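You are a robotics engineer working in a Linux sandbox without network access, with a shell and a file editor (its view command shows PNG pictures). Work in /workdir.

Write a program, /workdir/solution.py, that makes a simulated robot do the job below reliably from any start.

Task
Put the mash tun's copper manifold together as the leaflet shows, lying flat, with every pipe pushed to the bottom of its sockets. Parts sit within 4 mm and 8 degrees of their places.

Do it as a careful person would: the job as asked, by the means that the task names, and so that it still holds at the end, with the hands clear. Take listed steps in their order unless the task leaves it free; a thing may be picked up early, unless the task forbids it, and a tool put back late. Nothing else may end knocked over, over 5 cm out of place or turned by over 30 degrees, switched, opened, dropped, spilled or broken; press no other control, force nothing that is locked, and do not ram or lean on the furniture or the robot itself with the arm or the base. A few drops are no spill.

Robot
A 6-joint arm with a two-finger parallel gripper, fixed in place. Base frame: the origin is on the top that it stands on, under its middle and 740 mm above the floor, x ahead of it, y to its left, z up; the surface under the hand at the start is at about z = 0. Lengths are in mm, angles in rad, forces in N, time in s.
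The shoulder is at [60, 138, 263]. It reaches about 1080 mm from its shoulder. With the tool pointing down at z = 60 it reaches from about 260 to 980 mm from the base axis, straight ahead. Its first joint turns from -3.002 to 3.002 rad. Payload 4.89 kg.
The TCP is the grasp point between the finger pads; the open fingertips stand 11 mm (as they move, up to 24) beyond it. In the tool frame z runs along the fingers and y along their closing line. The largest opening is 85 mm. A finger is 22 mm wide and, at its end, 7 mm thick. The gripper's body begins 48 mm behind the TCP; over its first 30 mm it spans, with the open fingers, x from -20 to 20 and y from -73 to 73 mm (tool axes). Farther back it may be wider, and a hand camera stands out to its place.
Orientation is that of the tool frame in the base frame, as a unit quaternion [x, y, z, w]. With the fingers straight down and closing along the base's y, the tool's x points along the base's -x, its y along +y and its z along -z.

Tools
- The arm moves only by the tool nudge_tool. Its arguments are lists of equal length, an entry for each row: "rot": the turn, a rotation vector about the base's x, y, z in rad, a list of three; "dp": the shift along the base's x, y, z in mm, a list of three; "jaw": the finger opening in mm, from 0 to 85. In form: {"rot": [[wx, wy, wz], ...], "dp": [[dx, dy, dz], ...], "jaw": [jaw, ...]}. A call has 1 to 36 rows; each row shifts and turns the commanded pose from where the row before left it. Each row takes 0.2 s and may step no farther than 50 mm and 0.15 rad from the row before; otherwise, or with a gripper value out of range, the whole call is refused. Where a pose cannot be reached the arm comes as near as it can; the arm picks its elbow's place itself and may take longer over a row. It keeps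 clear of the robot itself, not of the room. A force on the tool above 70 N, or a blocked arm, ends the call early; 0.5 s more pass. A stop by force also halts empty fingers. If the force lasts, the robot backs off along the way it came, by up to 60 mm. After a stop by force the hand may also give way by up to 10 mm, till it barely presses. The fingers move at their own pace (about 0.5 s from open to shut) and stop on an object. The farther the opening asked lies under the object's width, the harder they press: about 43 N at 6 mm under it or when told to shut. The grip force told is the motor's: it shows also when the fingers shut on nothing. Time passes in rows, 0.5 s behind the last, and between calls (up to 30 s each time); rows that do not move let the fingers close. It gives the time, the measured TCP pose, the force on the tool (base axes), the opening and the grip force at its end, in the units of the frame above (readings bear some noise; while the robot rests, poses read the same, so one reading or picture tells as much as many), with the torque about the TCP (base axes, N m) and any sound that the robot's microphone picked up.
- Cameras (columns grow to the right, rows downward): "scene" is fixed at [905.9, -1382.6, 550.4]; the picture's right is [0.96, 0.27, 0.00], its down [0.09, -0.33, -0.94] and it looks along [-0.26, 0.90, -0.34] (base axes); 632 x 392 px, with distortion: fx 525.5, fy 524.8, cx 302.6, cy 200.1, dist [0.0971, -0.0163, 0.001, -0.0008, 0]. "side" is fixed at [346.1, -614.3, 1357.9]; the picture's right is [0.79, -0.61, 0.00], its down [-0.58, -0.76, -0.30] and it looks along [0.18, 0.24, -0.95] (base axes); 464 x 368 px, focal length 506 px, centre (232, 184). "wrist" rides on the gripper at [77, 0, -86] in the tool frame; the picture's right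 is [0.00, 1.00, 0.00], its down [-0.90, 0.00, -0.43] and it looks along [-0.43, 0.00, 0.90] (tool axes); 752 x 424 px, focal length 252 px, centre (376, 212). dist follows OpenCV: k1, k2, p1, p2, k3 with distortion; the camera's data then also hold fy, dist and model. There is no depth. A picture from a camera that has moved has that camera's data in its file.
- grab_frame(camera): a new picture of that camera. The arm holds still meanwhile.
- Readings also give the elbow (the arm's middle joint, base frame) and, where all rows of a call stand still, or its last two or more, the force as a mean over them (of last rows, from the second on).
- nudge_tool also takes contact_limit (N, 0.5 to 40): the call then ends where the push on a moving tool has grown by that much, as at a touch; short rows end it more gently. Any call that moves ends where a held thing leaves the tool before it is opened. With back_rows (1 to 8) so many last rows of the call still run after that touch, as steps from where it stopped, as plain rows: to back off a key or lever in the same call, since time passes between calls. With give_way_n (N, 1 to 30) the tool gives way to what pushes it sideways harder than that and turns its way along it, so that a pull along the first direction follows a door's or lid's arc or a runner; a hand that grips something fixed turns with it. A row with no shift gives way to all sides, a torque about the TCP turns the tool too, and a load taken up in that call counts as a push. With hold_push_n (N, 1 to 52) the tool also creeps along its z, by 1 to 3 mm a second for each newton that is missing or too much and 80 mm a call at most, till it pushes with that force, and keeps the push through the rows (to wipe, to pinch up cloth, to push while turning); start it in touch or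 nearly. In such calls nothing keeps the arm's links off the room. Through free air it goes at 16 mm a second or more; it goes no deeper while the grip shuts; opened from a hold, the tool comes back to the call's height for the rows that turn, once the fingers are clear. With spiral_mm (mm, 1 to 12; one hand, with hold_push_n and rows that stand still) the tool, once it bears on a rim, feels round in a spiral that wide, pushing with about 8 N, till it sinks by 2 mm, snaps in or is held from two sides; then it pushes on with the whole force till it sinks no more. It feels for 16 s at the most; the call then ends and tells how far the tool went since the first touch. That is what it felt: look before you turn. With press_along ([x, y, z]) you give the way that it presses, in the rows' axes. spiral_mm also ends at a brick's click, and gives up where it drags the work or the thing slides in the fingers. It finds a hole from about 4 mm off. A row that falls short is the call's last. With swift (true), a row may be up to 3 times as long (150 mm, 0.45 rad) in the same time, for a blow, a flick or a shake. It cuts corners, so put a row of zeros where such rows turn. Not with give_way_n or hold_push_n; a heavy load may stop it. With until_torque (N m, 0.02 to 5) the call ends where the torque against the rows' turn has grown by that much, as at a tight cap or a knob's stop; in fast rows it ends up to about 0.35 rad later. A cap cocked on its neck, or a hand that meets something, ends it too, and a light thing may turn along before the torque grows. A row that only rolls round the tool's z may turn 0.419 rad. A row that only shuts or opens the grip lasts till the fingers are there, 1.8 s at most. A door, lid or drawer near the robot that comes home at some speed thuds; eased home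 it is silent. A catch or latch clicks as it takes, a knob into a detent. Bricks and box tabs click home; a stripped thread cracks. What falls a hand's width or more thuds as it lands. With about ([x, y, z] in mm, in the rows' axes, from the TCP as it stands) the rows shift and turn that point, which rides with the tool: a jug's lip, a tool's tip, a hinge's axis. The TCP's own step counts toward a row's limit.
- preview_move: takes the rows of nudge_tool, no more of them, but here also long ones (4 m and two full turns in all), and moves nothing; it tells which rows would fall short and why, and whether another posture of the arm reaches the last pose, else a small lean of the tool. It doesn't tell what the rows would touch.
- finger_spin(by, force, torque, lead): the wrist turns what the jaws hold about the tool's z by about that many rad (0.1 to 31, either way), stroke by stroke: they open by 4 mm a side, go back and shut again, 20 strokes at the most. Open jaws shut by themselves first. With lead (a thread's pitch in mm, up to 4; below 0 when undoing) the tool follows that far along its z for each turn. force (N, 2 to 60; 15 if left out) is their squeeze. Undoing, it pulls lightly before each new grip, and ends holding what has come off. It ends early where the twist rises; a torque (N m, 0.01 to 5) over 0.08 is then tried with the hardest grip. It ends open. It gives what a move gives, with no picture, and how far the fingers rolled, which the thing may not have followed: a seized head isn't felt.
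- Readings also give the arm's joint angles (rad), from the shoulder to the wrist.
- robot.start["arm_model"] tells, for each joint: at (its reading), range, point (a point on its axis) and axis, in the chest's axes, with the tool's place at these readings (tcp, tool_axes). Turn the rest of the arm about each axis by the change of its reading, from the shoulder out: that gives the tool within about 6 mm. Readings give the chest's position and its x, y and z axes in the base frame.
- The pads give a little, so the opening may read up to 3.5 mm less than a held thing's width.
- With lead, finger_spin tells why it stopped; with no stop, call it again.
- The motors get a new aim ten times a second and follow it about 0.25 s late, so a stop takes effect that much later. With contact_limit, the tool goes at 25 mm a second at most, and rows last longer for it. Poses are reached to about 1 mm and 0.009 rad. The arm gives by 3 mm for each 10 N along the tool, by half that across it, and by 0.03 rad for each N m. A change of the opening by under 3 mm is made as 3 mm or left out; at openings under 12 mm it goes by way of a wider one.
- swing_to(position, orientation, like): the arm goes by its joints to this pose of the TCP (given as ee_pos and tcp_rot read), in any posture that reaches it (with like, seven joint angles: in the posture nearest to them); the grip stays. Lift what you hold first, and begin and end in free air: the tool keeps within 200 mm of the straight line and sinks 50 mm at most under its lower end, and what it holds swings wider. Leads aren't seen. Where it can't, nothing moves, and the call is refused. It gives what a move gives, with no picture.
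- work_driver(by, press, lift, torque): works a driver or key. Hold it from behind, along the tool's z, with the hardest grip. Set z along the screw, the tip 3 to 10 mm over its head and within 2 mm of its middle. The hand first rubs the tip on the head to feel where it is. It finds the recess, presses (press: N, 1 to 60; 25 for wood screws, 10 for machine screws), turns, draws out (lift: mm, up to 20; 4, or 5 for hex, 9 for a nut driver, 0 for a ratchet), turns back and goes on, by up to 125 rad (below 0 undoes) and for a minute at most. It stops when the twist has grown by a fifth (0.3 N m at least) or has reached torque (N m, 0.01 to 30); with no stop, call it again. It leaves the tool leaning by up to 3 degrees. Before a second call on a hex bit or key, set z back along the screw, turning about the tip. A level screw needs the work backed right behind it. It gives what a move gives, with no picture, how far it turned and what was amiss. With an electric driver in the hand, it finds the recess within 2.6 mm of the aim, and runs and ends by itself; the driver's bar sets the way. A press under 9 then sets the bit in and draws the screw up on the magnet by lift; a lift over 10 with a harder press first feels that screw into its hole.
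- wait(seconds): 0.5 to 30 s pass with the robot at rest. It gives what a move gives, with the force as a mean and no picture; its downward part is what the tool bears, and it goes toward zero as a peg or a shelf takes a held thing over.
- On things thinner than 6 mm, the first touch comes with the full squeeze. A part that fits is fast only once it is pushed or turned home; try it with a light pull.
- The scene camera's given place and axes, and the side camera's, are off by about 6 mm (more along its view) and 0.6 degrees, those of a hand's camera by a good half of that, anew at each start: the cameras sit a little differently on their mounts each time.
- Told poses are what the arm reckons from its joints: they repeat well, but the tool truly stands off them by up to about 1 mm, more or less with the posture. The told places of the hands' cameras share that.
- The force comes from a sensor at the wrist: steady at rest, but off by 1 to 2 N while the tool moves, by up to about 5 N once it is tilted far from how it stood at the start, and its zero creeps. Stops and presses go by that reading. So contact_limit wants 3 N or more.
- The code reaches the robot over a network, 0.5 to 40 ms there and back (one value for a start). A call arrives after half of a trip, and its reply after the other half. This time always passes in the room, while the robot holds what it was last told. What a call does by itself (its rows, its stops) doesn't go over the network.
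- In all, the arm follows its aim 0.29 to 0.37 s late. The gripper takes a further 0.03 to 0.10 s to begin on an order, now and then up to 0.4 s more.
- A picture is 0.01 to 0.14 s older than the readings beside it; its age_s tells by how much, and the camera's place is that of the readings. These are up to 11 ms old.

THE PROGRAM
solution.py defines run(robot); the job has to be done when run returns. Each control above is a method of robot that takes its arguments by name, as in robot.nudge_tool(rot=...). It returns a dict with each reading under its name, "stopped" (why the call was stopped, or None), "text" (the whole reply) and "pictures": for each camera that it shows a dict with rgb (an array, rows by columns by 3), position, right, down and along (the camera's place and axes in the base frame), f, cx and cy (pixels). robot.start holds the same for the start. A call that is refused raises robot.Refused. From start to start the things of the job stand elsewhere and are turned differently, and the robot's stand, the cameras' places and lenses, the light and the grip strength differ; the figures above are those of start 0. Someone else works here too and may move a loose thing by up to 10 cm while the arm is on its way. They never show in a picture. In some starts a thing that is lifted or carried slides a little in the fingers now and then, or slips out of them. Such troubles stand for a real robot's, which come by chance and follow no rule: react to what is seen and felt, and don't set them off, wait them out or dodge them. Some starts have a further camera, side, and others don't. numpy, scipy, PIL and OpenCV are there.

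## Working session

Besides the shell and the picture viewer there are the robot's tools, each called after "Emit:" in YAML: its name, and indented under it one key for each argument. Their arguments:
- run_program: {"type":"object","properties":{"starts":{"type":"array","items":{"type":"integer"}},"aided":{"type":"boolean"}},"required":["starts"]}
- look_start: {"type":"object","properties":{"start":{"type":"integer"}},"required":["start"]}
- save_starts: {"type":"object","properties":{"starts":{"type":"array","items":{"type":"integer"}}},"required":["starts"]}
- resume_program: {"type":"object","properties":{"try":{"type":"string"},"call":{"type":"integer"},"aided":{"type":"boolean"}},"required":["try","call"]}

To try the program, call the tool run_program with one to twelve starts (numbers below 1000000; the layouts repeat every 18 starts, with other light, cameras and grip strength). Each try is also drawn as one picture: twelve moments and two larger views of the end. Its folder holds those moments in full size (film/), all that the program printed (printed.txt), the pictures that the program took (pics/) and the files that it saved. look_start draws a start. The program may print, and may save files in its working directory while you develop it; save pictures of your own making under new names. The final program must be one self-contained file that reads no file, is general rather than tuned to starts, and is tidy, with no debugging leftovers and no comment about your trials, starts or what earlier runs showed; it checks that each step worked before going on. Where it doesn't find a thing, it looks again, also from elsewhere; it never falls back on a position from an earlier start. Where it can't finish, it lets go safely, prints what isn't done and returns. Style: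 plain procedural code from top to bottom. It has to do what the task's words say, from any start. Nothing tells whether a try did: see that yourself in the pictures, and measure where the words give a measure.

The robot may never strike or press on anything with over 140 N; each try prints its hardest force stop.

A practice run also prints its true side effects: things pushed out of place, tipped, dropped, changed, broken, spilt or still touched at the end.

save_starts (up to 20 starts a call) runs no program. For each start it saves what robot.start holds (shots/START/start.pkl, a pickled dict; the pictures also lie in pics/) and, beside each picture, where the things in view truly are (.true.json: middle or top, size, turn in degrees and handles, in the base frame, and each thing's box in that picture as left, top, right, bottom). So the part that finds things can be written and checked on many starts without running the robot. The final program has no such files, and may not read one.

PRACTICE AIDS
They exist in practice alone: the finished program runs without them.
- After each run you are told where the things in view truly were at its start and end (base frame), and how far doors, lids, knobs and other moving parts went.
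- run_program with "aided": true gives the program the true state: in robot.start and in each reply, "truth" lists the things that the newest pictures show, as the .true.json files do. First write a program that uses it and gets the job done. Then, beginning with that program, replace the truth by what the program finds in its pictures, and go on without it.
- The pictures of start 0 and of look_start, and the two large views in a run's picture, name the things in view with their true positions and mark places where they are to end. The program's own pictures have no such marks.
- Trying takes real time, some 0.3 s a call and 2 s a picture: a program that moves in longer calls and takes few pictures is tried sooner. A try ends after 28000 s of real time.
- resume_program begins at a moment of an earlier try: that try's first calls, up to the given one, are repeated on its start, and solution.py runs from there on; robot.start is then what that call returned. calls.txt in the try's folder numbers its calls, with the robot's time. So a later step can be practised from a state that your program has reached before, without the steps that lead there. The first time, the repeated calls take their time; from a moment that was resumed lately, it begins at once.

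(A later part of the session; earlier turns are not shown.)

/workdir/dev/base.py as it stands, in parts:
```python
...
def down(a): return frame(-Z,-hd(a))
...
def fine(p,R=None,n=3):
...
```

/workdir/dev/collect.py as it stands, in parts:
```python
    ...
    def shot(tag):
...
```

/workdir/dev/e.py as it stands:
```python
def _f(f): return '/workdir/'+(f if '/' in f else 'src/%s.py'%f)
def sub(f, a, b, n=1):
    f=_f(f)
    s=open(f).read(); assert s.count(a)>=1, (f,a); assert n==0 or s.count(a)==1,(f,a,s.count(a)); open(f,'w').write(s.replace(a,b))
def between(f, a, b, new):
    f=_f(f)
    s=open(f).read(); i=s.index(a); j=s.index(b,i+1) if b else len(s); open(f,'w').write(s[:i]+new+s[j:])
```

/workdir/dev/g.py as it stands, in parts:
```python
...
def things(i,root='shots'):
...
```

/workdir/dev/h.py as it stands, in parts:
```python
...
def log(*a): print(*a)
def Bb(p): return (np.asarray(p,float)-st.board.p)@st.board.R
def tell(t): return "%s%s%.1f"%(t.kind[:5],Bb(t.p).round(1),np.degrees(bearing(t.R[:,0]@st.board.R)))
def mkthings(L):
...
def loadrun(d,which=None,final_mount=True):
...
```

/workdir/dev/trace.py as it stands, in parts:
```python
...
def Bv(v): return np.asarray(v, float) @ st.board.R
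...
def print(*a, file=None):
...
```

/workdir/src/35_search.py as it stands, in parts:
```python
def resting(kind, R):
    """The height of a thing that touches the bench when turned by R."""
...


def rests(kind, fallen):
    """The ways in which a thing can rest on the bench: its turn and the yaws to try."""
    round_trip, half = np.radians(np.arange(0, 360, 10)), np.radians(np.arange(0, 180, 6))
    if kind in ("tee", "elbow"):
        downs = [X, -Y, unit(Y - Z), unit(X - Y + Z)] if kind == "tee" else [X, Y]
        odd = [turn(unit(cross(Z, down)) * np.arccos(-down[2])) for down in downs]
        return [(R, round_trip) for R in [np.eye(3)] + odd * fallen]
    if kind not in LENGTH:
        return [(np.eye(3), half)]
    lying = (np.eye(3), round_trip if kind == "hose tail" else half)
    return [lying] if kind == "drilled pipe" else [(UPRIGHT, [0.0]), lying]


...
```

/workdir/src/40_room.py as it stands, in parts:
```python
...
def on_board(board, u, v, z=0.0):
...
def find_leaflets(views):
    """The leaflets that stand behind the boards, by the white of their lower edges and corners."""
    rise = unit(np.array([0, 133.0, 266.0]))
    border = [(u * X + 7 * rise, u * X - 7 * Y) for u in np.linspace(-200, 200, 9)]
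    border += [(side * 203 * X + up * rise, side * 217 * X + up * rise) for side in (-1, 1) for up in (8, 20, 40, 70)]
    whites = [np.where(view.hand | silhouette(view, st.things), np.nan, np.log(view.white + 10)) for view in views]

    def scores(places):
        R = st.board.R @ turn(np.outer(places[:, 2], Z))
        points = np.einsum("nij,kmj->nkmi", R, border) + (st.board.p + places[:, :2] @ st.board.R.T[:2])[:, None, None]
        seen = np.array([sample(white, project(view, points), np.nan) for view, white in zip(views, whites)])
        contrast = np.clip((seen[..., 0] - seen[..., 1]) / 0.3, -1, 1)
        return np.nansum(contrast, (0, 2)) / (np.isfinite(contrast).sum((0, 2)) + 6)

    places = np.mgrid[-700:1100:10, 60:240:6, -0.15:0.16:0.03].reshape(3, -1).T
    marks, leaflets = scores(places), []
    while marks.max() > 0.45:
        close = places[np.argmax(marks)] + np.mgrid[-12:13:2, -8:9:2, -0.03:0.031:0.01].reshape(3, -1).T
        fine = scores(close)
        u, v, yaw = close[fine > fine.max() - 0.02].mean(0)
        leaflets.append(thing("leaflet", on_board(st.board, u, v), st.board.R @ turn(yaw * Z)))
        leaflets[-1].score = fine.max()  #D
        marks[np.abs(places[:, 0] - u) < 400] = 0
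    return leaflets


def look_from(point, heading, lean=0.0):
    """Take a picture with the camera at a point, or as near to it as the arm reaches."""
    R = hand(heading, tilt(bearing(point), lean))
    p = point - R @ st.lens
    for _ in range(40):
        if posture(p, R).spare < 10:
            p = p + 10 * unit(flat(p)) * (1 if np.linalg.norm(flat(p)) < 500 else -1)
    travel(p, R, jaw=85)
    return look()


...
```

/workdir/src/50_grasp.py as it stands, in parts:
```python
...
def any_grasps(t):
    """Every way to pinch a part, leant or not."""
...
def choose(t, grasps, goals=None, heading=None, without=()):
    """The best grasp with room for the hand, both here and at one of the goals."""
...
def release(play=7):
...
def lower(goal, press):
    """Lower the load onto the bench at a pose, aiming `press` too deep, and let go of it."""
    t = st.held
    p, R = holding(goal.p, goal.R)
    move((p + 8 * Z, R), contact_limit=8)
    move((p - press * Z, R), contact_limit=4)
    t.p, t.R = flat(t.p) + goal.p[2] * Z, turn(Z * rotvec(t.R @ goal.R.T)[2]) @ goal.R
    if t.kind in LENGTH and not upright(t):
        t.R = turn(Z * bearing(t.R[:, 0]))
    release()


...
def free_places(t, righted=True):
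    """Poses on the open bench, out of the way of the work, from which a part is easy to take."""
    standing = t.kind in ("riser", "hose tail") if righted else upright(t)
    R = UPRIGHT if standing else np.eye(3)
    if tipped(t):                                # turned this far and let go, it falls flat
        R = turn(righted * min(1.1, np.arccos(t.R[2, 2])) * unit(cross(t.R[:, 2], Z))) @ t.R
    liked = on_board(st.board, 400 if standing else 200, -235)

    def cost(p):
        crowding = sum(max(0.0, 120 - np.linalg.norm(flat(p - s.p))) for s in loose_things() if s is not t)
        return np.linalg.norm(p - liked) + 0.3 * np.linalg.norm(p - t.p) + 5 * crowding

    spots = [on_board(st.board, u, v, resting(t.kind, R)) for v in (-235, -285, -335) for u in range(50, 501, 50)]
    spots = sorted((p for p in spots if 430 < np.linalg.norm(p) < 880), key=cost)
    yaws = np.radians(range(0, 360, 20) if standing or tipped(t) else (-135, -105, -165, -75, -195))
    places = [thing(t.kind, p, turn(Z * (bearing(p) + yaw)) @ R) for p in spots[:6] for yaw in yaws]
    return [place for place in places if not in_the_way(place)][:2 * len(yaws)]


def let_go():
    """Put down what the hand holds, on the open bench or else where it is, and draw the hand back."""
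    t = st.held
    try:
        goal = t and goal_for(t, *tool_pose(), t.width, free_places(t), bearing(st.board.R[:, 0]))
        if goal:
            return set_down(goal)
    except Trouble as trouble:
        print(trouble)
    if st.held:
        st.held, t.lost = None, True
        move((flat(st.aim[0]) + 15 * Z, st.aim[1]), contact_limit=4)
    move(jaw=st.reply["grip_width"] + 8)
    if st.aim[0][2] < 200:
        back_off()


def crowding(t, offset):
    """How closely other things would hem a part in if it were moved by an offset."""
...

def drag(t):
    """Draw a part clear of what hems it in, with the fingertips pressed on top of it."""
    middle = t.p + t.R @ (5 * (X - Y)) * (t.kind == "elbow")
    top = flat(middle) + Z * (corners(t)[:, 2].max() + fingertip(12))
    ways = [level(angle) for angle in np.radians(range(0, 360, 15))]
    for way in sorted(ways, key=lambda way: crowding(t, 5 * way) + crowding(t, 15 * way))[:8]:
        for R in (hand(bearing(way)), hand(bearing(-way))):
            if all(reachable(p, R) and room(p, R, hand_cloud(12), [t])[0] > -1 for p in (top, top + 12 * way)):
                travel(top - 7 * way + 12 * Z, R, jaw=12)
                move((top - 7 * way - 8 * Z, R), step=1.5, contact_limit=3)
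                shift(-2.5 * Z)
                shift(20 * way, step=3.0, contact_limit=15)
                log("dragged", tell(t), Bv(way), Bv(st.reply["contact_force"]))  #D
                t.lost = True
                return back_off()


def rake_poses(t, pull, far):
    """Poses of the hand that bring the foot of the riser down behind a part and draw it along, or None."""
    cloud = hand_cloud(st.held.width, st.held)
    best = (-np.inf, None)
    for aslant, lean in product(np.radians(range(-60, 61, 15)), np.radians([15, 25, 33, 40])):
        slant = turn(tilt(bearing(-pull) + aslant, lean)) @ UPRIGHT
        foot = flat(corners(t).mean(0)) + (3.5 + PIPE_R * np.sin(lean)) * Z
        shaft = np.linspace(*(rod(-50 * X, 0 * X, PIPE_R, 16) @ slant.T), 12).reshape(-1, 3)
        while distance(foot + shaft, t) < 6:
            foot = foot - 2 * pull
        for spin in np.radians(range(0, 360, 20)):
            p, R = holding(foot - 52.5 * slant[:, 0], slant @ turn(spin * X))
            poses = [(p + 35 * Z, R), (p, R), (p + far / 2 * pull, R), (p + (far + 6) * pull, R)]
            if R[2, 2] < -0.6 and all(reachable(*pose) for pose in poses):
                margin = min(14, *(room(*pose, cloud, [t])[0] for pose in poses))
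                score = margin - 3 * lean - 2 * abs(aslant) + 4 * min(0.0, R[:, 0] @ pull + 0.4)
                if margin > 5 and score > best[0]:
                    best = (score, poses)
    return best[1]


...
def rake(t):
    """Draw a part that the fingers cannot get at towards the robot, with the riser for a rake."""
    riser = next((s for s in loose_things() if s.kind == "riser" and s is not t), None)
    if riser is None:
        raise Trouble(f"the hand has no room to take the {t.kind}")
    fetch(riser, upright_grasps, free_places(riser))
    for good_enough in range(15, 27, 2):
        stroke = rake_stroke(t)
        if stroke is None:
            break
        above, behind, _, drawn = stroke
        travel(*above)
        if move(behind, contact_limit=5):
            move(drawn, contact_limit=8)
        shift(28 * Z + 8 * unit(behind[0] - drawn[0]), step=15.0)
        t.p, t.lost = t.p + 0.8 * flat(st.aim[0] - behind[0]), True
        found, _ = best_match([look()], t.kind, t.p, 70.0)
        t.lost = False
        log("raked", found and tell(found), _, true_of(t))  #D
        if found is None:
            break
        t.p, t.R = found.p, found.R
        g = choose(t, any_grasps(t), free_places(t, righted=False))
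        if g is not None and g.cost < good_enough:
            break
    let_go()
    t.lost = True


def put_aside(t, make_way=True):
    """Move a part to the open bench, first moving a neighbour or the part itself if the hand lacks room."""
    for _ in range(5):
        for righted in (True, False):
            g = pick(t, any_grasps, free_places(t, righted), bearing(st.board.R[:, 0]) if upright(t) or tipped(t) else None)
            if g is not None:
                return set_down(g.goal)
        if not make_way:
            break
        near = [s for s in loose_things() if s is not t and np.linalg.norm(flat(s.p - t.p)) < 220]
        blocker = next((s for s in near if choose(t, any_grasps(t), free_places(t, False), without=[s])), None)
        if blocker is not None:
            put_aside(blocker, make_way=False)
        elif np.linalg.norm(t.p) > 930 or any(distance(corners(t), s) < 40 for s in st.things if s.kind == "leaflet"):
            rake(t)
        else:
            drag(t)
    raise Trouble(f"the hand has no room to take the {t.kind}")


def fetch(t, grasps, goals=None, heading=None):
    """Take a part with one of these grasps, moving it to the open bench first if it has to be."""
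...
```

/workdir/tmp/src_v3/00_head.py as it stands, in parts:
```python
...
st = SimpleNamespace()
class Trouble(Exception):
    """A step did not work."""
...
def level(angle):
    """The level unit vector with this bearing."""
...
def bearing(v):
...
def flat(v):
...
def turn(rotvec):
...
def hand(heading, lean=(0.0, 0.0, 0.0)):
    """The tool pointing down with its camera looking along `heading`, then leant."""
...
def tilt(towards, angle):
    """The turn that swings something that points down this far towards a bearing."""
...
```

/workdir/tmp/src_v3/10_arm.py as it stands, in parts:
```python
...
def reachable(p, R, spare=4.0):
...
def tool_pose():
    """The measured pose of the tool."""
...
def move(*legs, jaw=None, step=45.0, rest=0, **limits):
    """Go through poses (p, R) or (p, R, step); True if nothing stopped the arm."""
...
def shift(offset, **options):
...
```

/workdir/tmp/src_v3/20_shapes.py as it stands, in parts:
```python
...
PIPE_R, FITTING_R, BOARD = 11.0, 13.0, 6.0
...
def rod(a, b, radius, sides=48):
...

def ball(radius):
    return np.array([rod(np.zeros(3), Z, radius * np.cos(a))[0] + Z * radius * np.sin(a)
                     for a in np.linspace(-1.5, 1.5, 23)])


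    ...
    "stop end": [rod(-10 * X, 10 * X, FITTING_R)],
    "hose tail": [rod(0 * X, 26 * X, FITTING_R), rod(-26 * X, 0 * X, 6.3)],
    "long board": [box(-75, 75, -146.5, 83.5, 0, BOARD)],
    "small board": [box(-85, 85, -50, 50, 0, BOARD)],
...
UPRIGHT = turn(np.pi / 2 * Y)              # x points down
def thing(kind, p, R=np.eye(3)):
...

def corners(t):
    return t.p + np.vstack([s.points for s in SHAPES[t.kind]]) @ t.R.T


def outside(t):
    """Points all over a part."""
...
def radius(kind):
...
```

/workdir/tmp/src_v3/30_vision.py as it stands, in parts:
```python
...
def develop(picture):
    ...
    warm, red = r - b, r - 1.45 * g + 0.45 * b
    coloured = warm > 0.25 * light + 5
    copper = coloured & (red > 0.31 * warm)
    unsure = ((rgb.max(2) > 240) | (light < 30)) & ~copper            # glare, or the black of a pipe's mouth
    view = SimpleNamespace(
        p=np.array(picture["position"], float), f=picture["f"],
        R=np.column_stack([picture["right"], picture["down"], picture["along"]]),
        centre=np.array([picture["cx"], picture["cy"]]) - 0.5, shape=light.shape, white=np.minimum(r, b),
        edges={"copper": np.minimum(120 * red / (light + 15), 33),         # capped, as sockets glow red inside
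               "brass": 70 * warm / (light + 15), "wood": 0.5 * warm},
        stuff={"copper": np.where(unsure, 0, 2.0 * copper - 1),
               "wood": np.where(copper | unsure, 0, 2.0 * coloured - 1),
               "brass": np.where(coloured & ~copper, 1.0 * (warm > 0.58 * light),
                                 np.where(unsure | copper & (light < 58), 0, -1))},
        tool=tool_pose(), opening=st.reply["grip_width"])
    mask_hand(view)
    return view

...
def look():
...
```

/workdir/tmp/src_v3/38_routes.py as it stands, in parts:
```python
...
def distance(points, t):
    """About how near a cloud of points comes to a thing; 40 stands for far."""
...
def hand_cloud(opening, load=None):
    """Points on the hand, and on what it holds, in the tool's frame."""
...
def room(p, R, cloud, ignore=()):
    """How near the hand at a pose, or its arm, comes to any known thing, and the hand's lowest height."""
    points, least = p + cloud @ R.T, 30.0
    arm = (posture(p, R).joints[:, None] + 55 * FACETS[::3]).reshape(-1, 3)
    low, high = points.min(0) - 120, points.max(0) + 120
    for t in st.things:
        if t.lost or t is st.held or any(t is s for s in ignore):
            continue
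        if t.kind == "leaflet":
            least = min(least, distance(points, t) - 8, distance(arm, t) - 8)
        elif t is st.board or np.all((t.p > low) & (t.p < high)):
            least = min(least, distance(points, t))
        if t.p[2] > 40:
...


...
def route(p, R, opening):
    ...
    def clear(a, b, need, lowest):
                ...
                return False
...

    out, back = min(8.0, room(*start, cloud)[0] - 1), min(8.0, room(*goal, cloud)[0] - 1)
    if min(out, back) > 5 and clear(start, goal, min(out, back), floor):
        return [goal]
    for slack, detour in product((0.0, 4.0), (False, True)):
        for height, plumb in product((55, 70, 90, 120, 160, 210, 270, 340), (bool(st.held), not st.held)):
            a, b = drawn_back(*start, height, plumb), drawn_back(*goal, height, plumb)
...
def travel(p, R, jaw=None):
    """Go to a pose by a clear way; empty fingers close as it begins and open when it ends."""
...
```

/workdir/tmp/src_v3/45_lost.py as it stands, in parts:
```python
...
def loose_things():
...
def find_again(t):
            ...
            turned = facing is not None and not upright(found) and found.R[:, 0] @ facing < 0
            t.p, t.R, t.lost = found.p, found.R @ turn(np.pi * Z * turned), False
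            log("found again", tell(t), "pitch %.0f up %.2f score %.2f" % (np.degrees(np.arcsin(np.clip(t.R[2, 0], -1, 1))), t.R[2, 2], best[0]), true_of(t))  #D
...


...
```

```bash
cd /workdir; cat > tmp/ed.py <<'E'
exec(open('/workdir/dev/e.py').read())
sub('20_shapes','''    "hose tail": [rod(0 * X, 26 * X, FITTING_R), rod(-26 * X, 0 * X, 6.3)],
''','''    "hose tail": [turned_part((-1, 6), (3, FITTING_R), (26, FITTING_R)), turned_part((-26, 6), (-14, 7), (-5, 5.6))],
''')
sub('20_shapes','''def ball(radius):''','''def turned_part(*profile):
    """Rings round the x axis, each given by its place and its radius."""
    return np.array([rod(x * X, (x + 1) * X, radius)[0] for x, radius in profile])


def ball(radius):''')
sub('20_shapes','''def corners(t):''','''def lying(kind):
    """How a part is turned when it lies on its side: the hose tail lets its barb down."""
    return turn(-0.21 * Y * (kind == "hose tail"))


def corners(t):''')
sub('30_vision','''"brass": 70 * warm / (light + 15),''','''"brass": 70 * (warm - 2 * np.maximum(red - 0.12 * warm, 0)) / (light + 15),''')
sub('30_vision','''/ (light + 15), "wood": 0.5 * warm},''','''/ (light + 15),
               "wood": 0.5 * warm},''')
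sub('35_search','''    lying = (np.eye(3), round_trip if kind == "hose tail" else half)
    return [lying] if kind == "drilled pipe" else [(UPRIGHT, [0.0]), lying]''','''    on_side = (lying(kind), round_trip if kind == "hose tail" else half)
    return [on_side] if kind == "drilled pipe" else [(UPRIGHT, [0.0]), on_side]''')
sub('45_lost','''            t.p, t.R, t.lost = found.p, found.R @ turn(np.pi * Z * turned), False''','''            t.p, t.R, t.lost = found.p, found.R @ turn(np.pi * Z * turned), False''')
sub('50_grasp','''        t.R = turn(Z * bearing(t.R[:, 0]))
    release()''','''        t.R = turn(Z * bearing(t.R[:, 0])) @ lying(t.kind)
    release()''')
sub('50_grasp','''    R = UPRIGHT if standing else np.eye(3)''','''    R = UPRIGHT if standing else lying(t.kind)''')
# looks and routes
sub('40_room','''    travel(p, R, jaw=85)
    return look()''','''    if room(p, R, hand_cloud(85))[0] < 12:
        raise Trouble("the hand has no room to look from there")
    travel(p, R, jaw=85)
    return look()''')
sub('40_room','''        u, v, yaw = close[fine > fine.max() - 0.02].mean(0)
        leaflets.append(thing("leaflet", on_board(st.board, u, v), st.board.R @ turn(yaw * Z)))''','''        u, v, yaw = close[fine > fine.max() - 0.02].mean(0)
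        leaflets.append(thing("leaflet", on_board(st.board, u, v - 2), st.board.R @ turn(yaw * Z)))''')
sub('38_routes','''least = min(least, distance(points, t) - 8, distance(arm, t) - 8)''','''least = min(least, distance(points, t) - 4, distance(arm, t) - 8)''')
sub('38_routes','''    if min(out, back) > 5 and clear(start, goal, min(out, back), floor):
        return [goal]
    for slack, detour in product((0.0, 4.0), (False, True)):
''','''    if back < -5:
        return None
    if min(out, back) > 5 and clear(start, goal, min(out, back), floor):
        return [goal]
    u, v, _ = (start[0] - st.board.p) @ st.board.R
    by_leaflet = st.held is not None and u > 300 and v > -20 and np.linalg.norm(p - start[0]) > 250
    for slack, detour in product((0.0, 4.0), (by_leaflet, not by_leaflet)):
''')
between('50_grasp','def drag(t):','def rake_poses','''def drag_stroke(t):
    """The pose that brings the fingertips down on a part, and the way to draw it that frees it most; or None."""
    middle = t.p + t.R @ {"elbow": 5 * (X - Y), "hose tail": 14 * X}.get(t.kind, 0 * X)
    top = flat(middle) + Z * corners(t)[:, 2].max()
    cloud = hand_cloud(12)

    def awkwardness(way):
        return sum(crowding(t, far * way) + 0.2 * np.linalg.norm(t.p + far * way) for far in (5, 15, 25))

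    ways = sorted((level(angle) for angle in np.radians(range(0, 360, 15))), key=awkwardness)
    for way, lean in product(ways[:6], (0.0, 0.3, 0.55, 0.8)):
        for heading in [bearing(t.p) + a for a in (0, 0.5, 1.0, -0.5)] if lean else (bearing(way), bearing(-way)):
            R = hand(heading + np.pi * (lean > 0), tilt(heading, lean))
            points = cloud @ R.T
            p = top - 6 * way - points[points[:, 2] < points[:, 2].min() + 1].mean(0)
            poses = p + 20 * Z, p - 4 * Z, p - 4 * Z + 30 * way
            if all(reachable(q, R) and room(q, R, cloud, [t])[0] > -1 for q in poses):
                return p, R, way
    return None


def drag(t):
    """Draw a part clear of what hems it in, with the fingertips pressed on top of it; False if they have no room."""
    stroke = drag_stroke(t)
    if stroke is None:
        return False
    p, R, way = stroke
    travel(p + 20 * Z, R, jaw=12)
    move((p + 5 * Z, R), contact_limit=5)
    move((p - 8 * Z, R), step=1.5, contact_limit=3)
    shift(-1.5 * Z)
    log("  on top", tool_pose()[0] - p, Bv(st.reply["contact_force"]))  #D
    shift(30 * way, step=3.0, contact_limit=15)
    log("dragged", tell(t), Bv(way), "lean %.0f" % np.degrees(np.arccos(min(1, -R[2, 2]))), Bv(st.reply["contact_force"]))  #D
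    shift(25 * Z, step=12.0)
    t.p, t.lost = t.p + 20 * way, True
    return True


''')
sub('50_grasp','''    """Draw a part that the fingers cannot get at towards the robot, with the riser for a rake."""
    riser = next((s for s in loose_things() if s.kind == "riser" and s is not t), None)
    if riser is None:
        raise Trouble(f"the hand has no room to take the {t.kind}")
    fetch(riser, upright_grasps, free_places(riser))
''','''    """Draw a part that is out of the fingers' reach towards the robot with the riser; False if that cannot be done."""
    riser = next((s for s in loose_things() if s.kind == "riser" and s is not t), None)
    if riser is None:
        return False
    fetch(riser, upright_grasps, free_places(riser))
    before = t.p
''')
sub('50_grasp','''    let_go()
    t.lost = True


def put_aside''','''    let_go()
    t.lost = t.p is not before
    return t.lost


def put_aside''')
sub('50_grasp','''        elif np.linalg.norm(t.p) > 930 or any(distance(corners(t), s) < 40 for s in st.things if s.kind == "leaflet"):
            rake(t)
        else:
            drag(t)
''','''        elif not any(means(t) for means in ((rake, drag) if np.linalg.norm(t.p) > 1000 else (drag, rake))):
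            break
''')
sub('50_grasp','''    for _ in range(5):
        for righted in (True, False):''','''    for _ in range(7):
        for righted in (True, False):''')
E
python3 tmp/ed.py; grep -n "def hand\b" -A6 src/00_head.py; cat > tmp/t40.py <<'E'
# coverage of grasp/drag for parts that have rolled against things
exec(open('/workdir/dev/h.py').read())
run_,n,seed=sys.argv[1],int(sys.argv[2]),int(sys.argv[3])
views,D=loadrun(run_,which=[n])
base=views[0].shot['things']; rng=np.random.default_rng(seed)
kinds=sys.argv[4].split(',') if len(sys.argv)>4 else ['short pipe','hose tail','elbow','riser','stop end','drilled pipe','tee']
for trial in range(int(sys.argv[5]) if len(sys.argv)>5 else 21):
    kind=kinds[trial%len(kinds)]
    st.things=mkthings(base); st.board=st.things[0]
    for s in st.things:
        s.fitted=Bb(s.p)[0]<300 and s.kind not in('hose tail',)
        if s.kind=='leaflet': s.p=s.p-2*st.board.R[:,1]
    t=max((s for s in st.things if s.kind==kind),key=lambda s:Bb(s.p)[0]); t.fitted=t.lost=False
    for _ in range(500):
        yaw=rng.normal(0,0.1) if kind.endswith('pipe') or kind=='riser' else rng.uniform(0,6.3)
        t.R=st.board.R@turn(yaw*Z)@lying(kind); t.p=on_board(st.board,rng.uniform(60,520),170,resting(kind,t.R))
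        leaf=[s for s in st.things if s.kind=='leaflet'][0]
        while distance(outside(t),leaf)<0.5: t.p=t.p-st.board.R[:,1]
        if all(distance(outside(t),s)>0 for s in st.things if s is not t): break
    out=tell(t)+' r%.0f:'%np.linalg.norm(t.p); t0=time.time()
    for k in range(6):
        g=choose(t,any_grasps(t),free_places(t,False))
        if g is not None: out+=' GRASP cost %.0f'%g.cost; break
        s=drag_stroke(t)
        if s is None: out+=' STUCK'; break
        far=0
        while far<18 and all(distance(outside(t)+(far+1)*s[2],q)>-0.7 for q in st.things if q is not t): far+=1
        t.p=t.p+far*s[2]; out+=' drag %.0f/l%.0f/%d'%(np.degrees(bearing(s[2]@st.board.R)),np.degrees(np.arccos(min(1,-s[1][2,2]))),far)
    print(out,'%.0fs'%(time.time()-t0),flush=True)
E
(python3 tmp/t40.py 028_start49 60 1 > tmp/o0.txt 2>&1 & python3 tmp/t40.py 028_start44 16 2 > tmp/o1.txt 2>&1; wait); cat tmp/o0.txt; echo; cat tmp/o1.txt
```

```text
60:def hand(heading, lean=(0.0, 0.0, 0.0)):
61-    """The tool pointing down with its camera looking along `heading`, then leant."""
62-    x = -level(heading)
63-    return turn(lean) @ np.column_stack([x, np.cross(-Z, x), -Z])
64-
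65-
66-def tilt(towards, angle):
short[497.2 170.   11. ]2.0 r1049: drag -120/l46/18 drag -105/l46/18 GRASP cost 22 2s
hose [496.4 170.   12.1]52.0 r1049: STUCK 0s
elbow[254.7  83.   13. ]112.6 r794: GRASP cost 12 2s
riser[248.2 105.   11. ]-3.1 r799: drag -135/l46/18 GRASP cost 20 4s
stop [ 72.7 110.   13. ]-161.6 r655: drag 180/l17/18 drag 180/l17/18 GRASP cost 17 3s
drill[307.5  98.   11. ]0.2 r848: drag -150/l32/8 drag -165/l17/1 drag -165/l17/0 drag -165/l17/0 drag -165/l17/0 drag -165/l17/0 9s
tee[268.6  82.   13. ]109.4 r806: GRASP cost 0 0s
short[245.4 104.   11. ]0.2 r796: GRASP cost 12 2s
hose [180.7  90.   12.1]73.4 r733: GRASP cost 9 1s
elbow[189. 107.  13.]-89.1 r749: GRASP cost 4 1s
riser[511.1 170.   11. ]7.4 r1062: STUCK 1s
stop [187.4 105.   13. ]-164.6 r747: GRASP cost 17 1s
drill[113.3 109.   11. ]-0.7 r687: drag -150/l46/18 GRASP cost 21 4s
tee[482. 170.  13.]-138.7 r1036: STUCK 1s
short[303.2  99.   11. ]3.8 r844: GRASP cost 12 2s
hose [ 88.7 110.   12.1]165.8 r668: drag -75/l46/18 GRASP cost 14 3s
elbow[179.6  88.   13. ]-146.0 r731: GRASP cost 4 1s
riser[294.4 101.   11. ]-5.4 r837: drag -135/l46/18 GRASP cost 13 3s
stop [ 97.5 109.   13. ]69.1 r675: GRASP cost 17 1s
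drill[277.1 100.   11. ]-0.1 r822: drag -150/l32/18 GRASP cost 16 3s
tee[503.3 170.   13. ]-69.4 r1055: GRASP cost 13 1s

short[197.3 112.   11. ]1.1 r669: GRASP cost 11 2s
hose [102.3  99.   12.1]-66.1 r593: GRASP cost 2 0s
elbow[85.4 93.  13. ]67.8 r578: GRASP cost 3 0s
riser[362.4 107.   11. ]1.6 r796: drag -135/l46/18 GRASP cost 13 4s
stop [129. 111.  13.]-157.0 r620: GRASP cost 20 1s
drill[367.9 109.   11. ]-1.9 r801: drag -135/l46/17 GRASP cost 21 4s
tee[146.1  94.   13. ]141.4 r620: GRASP cost 1 0s
short[295.1 108.   11. ]4.8 r742: GRASP cost 12 2s
hose [485.1 170.   12.1]114.8 r933: STUCK 1s
elbow[108.1  97.   13. ]38.7 r596: GRASP cost 3 0s
riser[466.8 110.   11. ]4.8 r886: GRASP cost 19 1s
stop [450.6 106.   13. ]-114.6 r870: drag 30/l17/18 GRASP cost 7 1s
drill[247. 109.  11.]1.2 r705: drag -105/l46/18 GRASP cost 7 3s
tee[261.6  92.   13. ]-48.8 r706: GRASP cost 1 1s
short[342.3 109.   11. ]1.4 r780: GRASP cost 11 2s
hose [289.1  96.   12.1]-60.6 r730: GRASP cost 2 0s
elbow[216. 103.  13.]-110.0 r677: GRASP cost 5 1s
riser[159.5 114.   11. ]-1.3 r644: STUCK 2s
stop [ 77.8 111.   13. ]36.4 r586: drag -45/l32/18 GRASP cost 9 1s
drill[270. 102.  11.]5.9 r718: GRASP cost 18 1s
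tee[507.9 170.   13. ]139.0 r952: GRASP cost 1 0s
```

```bash
cd /workdir; ls; wc -l src/*.py; cat dev/build.sh
```

```text
__pycache__
dev
pics
runs
shots
solution.py
src
start0
tmp
   76 src/00_head.py
  117 src/10_arm.py
  110 src/20_shapes.py
  192 src/30_vision.py
  110 src/35_search.py
   94 src/38_routes.py
  124 src/40_room.py
   79 src/45_lost.py
  401 src/50_grasp.py
  192 src/60_join.py
  176 src/70_job.py
 1671 total
#!/bin/bash
# build.sh [final | '{"*":0.4}']
cd /workdir
if [ "$1" = final ]; then cat src/*.py | grep -v '#D$' > solution.py; else cat src/*.py dev/trace.py > solution.py; [ -n "$1" ] && echo "DROP = $1" >> solution.py; fi
python3 -m py_compile solution.py && wc -l solution.py
```

```bash
cd /workdir; cat src/00_head.py src/10_arm.py src/20_shapes.py
```

```text
"""Put the mash tun's copper manifold together, in the order of its leaflet.

The joints are loose slip fits, so the manifold is built where it is to stay: flat on the
bench, with its back along the edge of the screwed-down pipe board, which takes the pushes.
Every part is found, and every joint is checked, by fitting its outline in the wrist camera.
Lengths are in mm and angles in rad, in the robot's base frame.
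"""
from functools import lru_cache
from itertools import islice, product
from types import SimpleNamespace

import cv2
import numpy as np
from scipy import ndimage
from scipy.spatial.transform import Rotation

X, Y, Z = np.eye(3)
st = SimpleNamespace()


class Trouble(Exception):
    """A step did not work."""


# ---------------------------------------------------------------- geometry

def unit(v):
    return v / np.linalg.norm(v, axis=-1, keepdims=True)


def cross(a, b):
    return np.array([a[1] * b[2] - a[2] * b[1], a[2] * b[0] - a[0] * b[2], a[0] * b[1] - a[1] * b[0]])


def wrap(angle):
    return (angle + np.pi) % (2 * np.pi) - np.pi


def level(angle):
    """The level unit vector with this bearing."""
    return np.array([np.cos(angle), np.sin(angle), 0.0])


def bearing(v):
    return np.arctan2(v[1], v[0])


def flat(v):
    return v * np.array([1.0, 1.0, 0.0])


def turn(rotvec):
    return Rotation.from_rotvec(rotvec).as_matrix()


def rotvec(R):
    return Rotation.from_matrix(R).as_rotvec()


def hand(heading, lean=(0.0, 0.0, 0.0)):
    """The tool pointing down with its camera looking along `heading`, then leant."""
    x = -level(heading)
    return turn(lean) @ np.column_stack([x, np.cross(-Z, x), -Z])


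def tilt(towards, angle):
    """The turn that swings something that points down this far towards a bearing."""
    return angle * level(towards - np.pi / 2)


def heading_and_lean(R):
    axis = np.cross(-Z, R[:, 2])
    lean = axis / np.sinc(np.arccos(np.clip(-R[2, 2], -1, 1)) / np.pi)
    return bearing(-(turn(-lean) @ R)[:, 0]), lean


# ---------------------------------------------------------------- the arm

def read_arm(model):
    """Link lengths and joint ranges from the robot's description of itself."""
    point = np.array(model["point"]) + st.reply["chest position"]
    tcp = np.array(model["tcp"]) + st.reply["chest position"]
    side, tool_z = np.array(model["axis"][1]), np.array(model["tool_axes"][2])

    def span(a, b):
        return np.linalg.norm(np.cross(point[b] - point[a], side))

    tool = (tcp - point[5]) @ tool_z
    st.arm = SimpleNamespace(
        shoulder=point[0], upper=span(1, 3), fore=span(3, 4), tool=tool,
        aside=(point[5] - point[0]) @ side, wrist_side=(point[5] - point[4]) @ side,
        wrist=np.linalg.norm(tcp - tool * tool_z - point[5]),
        bend=model["range"][3], roll=model["range"][6][1])


def posture(p, R):
    """The wrist and forearm at a tool pose, its roll, and how far it is from full stretch or the robot's body."""
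    a = st.arm
    hub = p - a.tool * R[:, 2]
    out = flat(hub - a.shoulder)
    base = bearing(out) - np.arcsin(min(1.0, a.aside / np.linalg.norm(out)))
    side = level(base + np.pi / 2)
    back = unit(cross(side, R[:, 2]))
    wrist = hub + a.wrist * back
    inward = a.shoulder + a.aside * side - wrist
    stretch = np.linalg.norm(inward)
    longest, shortest = np.sqrt(a.upper ** 2 + a.fore ** 2 + 2 * a.upper * a.fore * np.cos(a.bend))
    along = min(1.0, (a.fore ** 2 + stretch ** 2 - a.upper ** 2) / (2 * a.fore * stretch))
    forearm = (along * inward + np.sqrt(max(0.0, 1 - along ** 2)) * cross(side, inward)) / stretch
    body = min(np.linalg.norm(out) - 290.0, 300 * (0.8 - bearing(out)), 300 * (1.5 + bearing(out)))
    return SimpleNamespace(
        base=base, roll=np.arctan2(cross(back, R[:, 0]) @ R[:, 2], back @ R[:, 0]),
        spare=min(longest - stretch, stretch - shortest, body),
        joints=np.array([hub, wrist] + [wrist - a.wrist_side * side + d * forearm for d in (0, 70, 140, 210)]))


def reachable(p, R, spare=4.0):
    q = posture(p, R)
    return q.spare > spare and abs(q.roll) < st.arm.roll - 0.08


def tool_pose():
    """The measured pose of the tool."""
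    return np.array(st.reply["ee_pos"], float), Rotation.from_quat(st.reply["tcp_rot"]).as_matrix()


def path(p0, R0, p1, R1, step, swing=0.14):
    """Poses along a straight way, with the wrist rolled the way round that its joint allows."""
    ends = []
    for p, R in ((p0, R0), (p1, R1)):
        q = posture(p, R)
        heading, lean = heading_and_lean(R)
        ends.append((q.base - q.roll + wrap(heading - q.base + q.roll), lean))
    (h0, l0), (h1, l1) = ends
    angle = abs(h1 - h0) + np.linalg.norm(l1 - l0)
    n = int(np.ceil(max(np.linalg.norm(p1 - p0) / step, angle / swing, 1e-6)))
    return [(p0 + (p1 - p0) * t, hand(h0 + (h1 - h0) * t, l0 + (l1 - l0) * t))
            for t in np.arange(1, n + 1) / n]


def move(*legs, jaw=None, step=45.0, rest=0, **limits):
    """Go through poses (p, R) or (p, R, step); True if nothing stopped the arm."""
    if jaw is not None:
        st.jaw = float(np.clip(jaw, 0.0, 85.0))
    poses = [st.aim]
    for leg in legs:
        if len(poses) > 1:
            poses.append(poses[-1])
        poses += path(*poses[-1], leg[0], leg[1], leg[2] if len(leg) > 2 else step)
    poses += [poses[-1]] * max(rest, 2 - len(poses))
    for k in range(0, len(poses) - 1, 36):
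        pairs = list(zip(poses[k:k + 36], poses[k + 1:k + 37]))
        st.reply = st.robot.nudge_tool(
            rot=[rotvec(b[1] @ a[1].T).tolist() for a, b in pairs],
            dp=[(b[0] - a[0]).tolist() for a, b in pairs], jaw=[st.jaw] * len(pairs), **limits)
        follow_aim(pairs[0][0], pairs[-1][1], bool(limits))
        follow_load()
        if st.reply["stopped"] or "out of reach" in st.reply["text"]:
            log("STOP", st.reply["stopped"][:45] if st.reply["stopped"] else "reach")  #D
            return False
    return True


def shift(offset, **options):
    return move((st.aim[0] + offset, st.aim[1]), **options)


def follow_aim(start, end, feeling):
    """Keep track of the commanded pose, about which the joints stick and slip by a millimetre."""
    (p, R), way = tool_pose(), end[0] - start[0]
    miss, twist = p - end[0], rotvec(R @ end[1].T)
    if st.reply["stopped"] and way.any():
        end = end[0] + unit(way) * (unit(way) @ miss), end[1]
        miss = p - end[0]
    share = 0.25 * (not feeling and np.linalg.norm(way) > 5)
    if np.linalg.norm(miss) > 4 or np.linalg.norm(twist) > 0.03:
        share = 1.0
    st.aim = end[0] + share * miss, turn(share * twist) @ end[1]


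def follow_load():
    """Keep track of what the hand holds, and notice when it is gone."""
    t = st.held
    if t is None:
        return
    p, R = tool_pose()
    t.p, t.R = p + R @ t.hold[0], R @ t.hold[1]
    if st.reply["grip_width"] < t.width - 5.0:
        log("SLIP", tell(t), "after %.1f s" % (st.reply["time"] - t.since), st.reply["stopped"])  #D
        st.held, t.lost = None, True
        raise Trouble(f"the {t.kind} slipped out of the fingers")


# ---------------------------------------------------------------- shapes

ARM, SOCKET, PITCH = 30.0, 18.0, 84.0      # a fitting's arm, a socket's depth, prong to prong
PIPE_R, FITTING_R, BOARD = 11.0, 13.0, 6.0
LENGTH = {"short pipe": 60.0, "drilled pipe": 160.0, "riser": 105.0, "stop end": 20.0, "hose tail": 52.0}
FACETS = unit(np.array([d for d in np.ndindex(5, 5, 5) if np.gcd.reduce(np.array(d) - 2) == 1]) - 2.0)


def solid(points):
    """A convex solid: its points, and how far it reaches along each of FACETS."""
    points = np.reshape(points, (-1, 3)).astype(float)
    return SimpleNamespace(points=points, low=points.min(0), high=points.max(0), reach=(points @ FACETS.T).max(0))


def rod(a, b, radius, sides=48):
    axis = unit(b - a)
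    across = unit(np.cross(axis, [1.0, 2.0, 3.0]))
    ring = turn(np.outer(np.arange(sides) * 2 * np.pi / sides, axis)) @ (radius * across)
    return np.array([a + ring, b + ring])


def turned_part(*profile):
    """Rings round the x axis, each given by its place and its radius."""
    return np.array([rod(x * X, (x + 1) * X, radius)[0] for x, radius in profile])


def ball(radius):
    return np.array([rod(np.zeros(3), Z, radius * np.cos(a))[0] + Z * radius * np.sin(a)
                     for a in np.linspace(-1.5, 1.5, 23)])


def loft(low, high, grid=(2, 2, 2)):
    """Points filling the space between two level rectangles (x0, x1, y0, y1, z)."""
    points = []
    for x0, x1, y0, y1, z in np.linspace(low, high, grid[2]):
        points += [(x, y, z) for x in np.linspace(x0, x1, grid[0]) for y in np.linspace(y0, y1, grid[1])]
    return np.array(points)


def box(x0, x1, y0, y1, z0, z1, grid=(2, 2, 2)):
    return loft((x0, x1, y0, y1, z0), (x0, x1, y0, y1, z1), grid)


# Pipes, stop ends and the hose tail lie along their own x, which points out of the socket.
# The tee's run is along its x and the elbow has an arm there; both have another along -y.
SHAPES = {kind: [solid(points) for points in solids] for kind, solids in {
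    "tee": [rod(-ARM * X, ARM * X, FITTING_R), rod(0 * X, -ARM * Y, FITTING_R), rod(0 * X, ARM * Z, FITTING_R)],
    "elbow": [rod(0 * X, ARM * X, FITTING_R), rod(0 * X, -ARM * Y, FITTING_R), ball(FITTING_R)],
    "short pipe": [rod(-30 * X, 30 * X, PIPE_R)],
    "drilled pipe": [rod(-80 * X, 80 * X, PIPE_R)],
    "riser": [rod(-52.5 * X, 52.5 * X, PIPE_R)],
    "stop end": [rod(-10 * X, 10 * X, FITTING_R)],
    "hose tail": [turned_part((-1, 6), (3, FITTING_R), (26, FITTING_R)), turned_part((-26, 6), (-14, 7), (-5, 5.6))],
    "long board": [box(-75, 75, -146.5, 83.5, 0, BOARD)],
    "small board": [box(-85, 85, -50, 50, 0, BOARD)],
    "block": [box(-22, 22, -22, 22, 0, 22)],
    "leaflet": [loft((-210, 210, 0, 200, 0), (-210, 210, 133, 136, 266), (9, 2, 9))],
}.items()}
UPRIGHT = turn(np.pi / 2 * Y)              # x points down


def thing(kind, p, R=np.eye(3)):
    return SimpleNamespace(kind=kind, p=np.array(p, float), R=np.array(R, float),
                           lost=False, fitted=False, joined_to=None, tried=[])


def lying(kind):
    """How a part is turned when it lies on its side: the hose tail lets its barb down."""
    return turn(-0.21 * Y * (kind == "hose tail"))


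def corners(t):
    return t.p + np.vstack([s.points for s in SHAPES[t.kind]]) @ t.R.T


def outside(t):
    """Points all over a part."""
    return t.p + np.vstack([np.linspace(*np.split(s.points[::6], 2), 9).reshape(-1, 3) for s in SHAPES[t.kind]]) @ t.R.T


def seat(t, way):
    """The pipe's end or the socket's bottom that faces most nearly along `way`: its place and its axis."""
    depth = {"tee": ARM - SOCKET, "elbow": ARM - SOCKET, "stop end": 10 - SOCKET, "hose tail": 26 - SOCKET}
    axes = {"tee": [X, -X, -Y, Z], "elbow": [X, -Y], "stop end": [X], "hose tail": [X]}.get(t.kind, [X, -X])
    axis = max((t.R @ a for a in axes), key=lambda a: a @ way)
    return t.p + axis * (depth[t.kind] if t.kind in depth else LENGTH[t.kind] / 2), axis


def radius(kind):
    return PIPE_R if kind in ("short pipe", "drilled pipe", "riser") else FITTING_R


def fingertip(opening):
    """How far the fingertips stand beyond the TCP."""
    return np.interp(opening, [22, 26, 43, 60, 85], [24.0, 23.8, 22.2, 18.9, 11.0])


@lru_cache(maxsize=None)
def hand_pieces(opening):
    """The hand as convex clouds of points, in the tool's frame."""
    y, tip = opening / 2, fingertip(opening)
    finger = [loft((-11, 11, y, y + 7, tip), (-11, 11, y, y + 14, tip - 10), (4, 2, 3)),
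              loft((-11, 11, y, y + 14, tip - 15), (-11, 11, y, y + 15, tip - 38), (4, 2, 4)),
              loft((-14, 14, y + 1, y + 25, tip - 39), (-19, 19, 5, 72, -75), (3, 4, 5))]
    body = [box(-20, 20, -40, 40, -50, -75, (3, 6, 2)), box(-20, 20, -72, 72, -75, -100, (3, 9, 2)),
            box(38, 100, -15, 15, -125, -76, (5, 3, 4)), box(-56, -32, -17, 17, -120, -80, (2, 3, 3))]
    column = np.vstack([rod(-z * Z, -(z + 17) * Z, 41.0, 16) for z in range(100, 300, 34)]).reshape(-1, 3)
    return finger + [piece * [1, -1, 1] for piece in finger] + body + [column]
```

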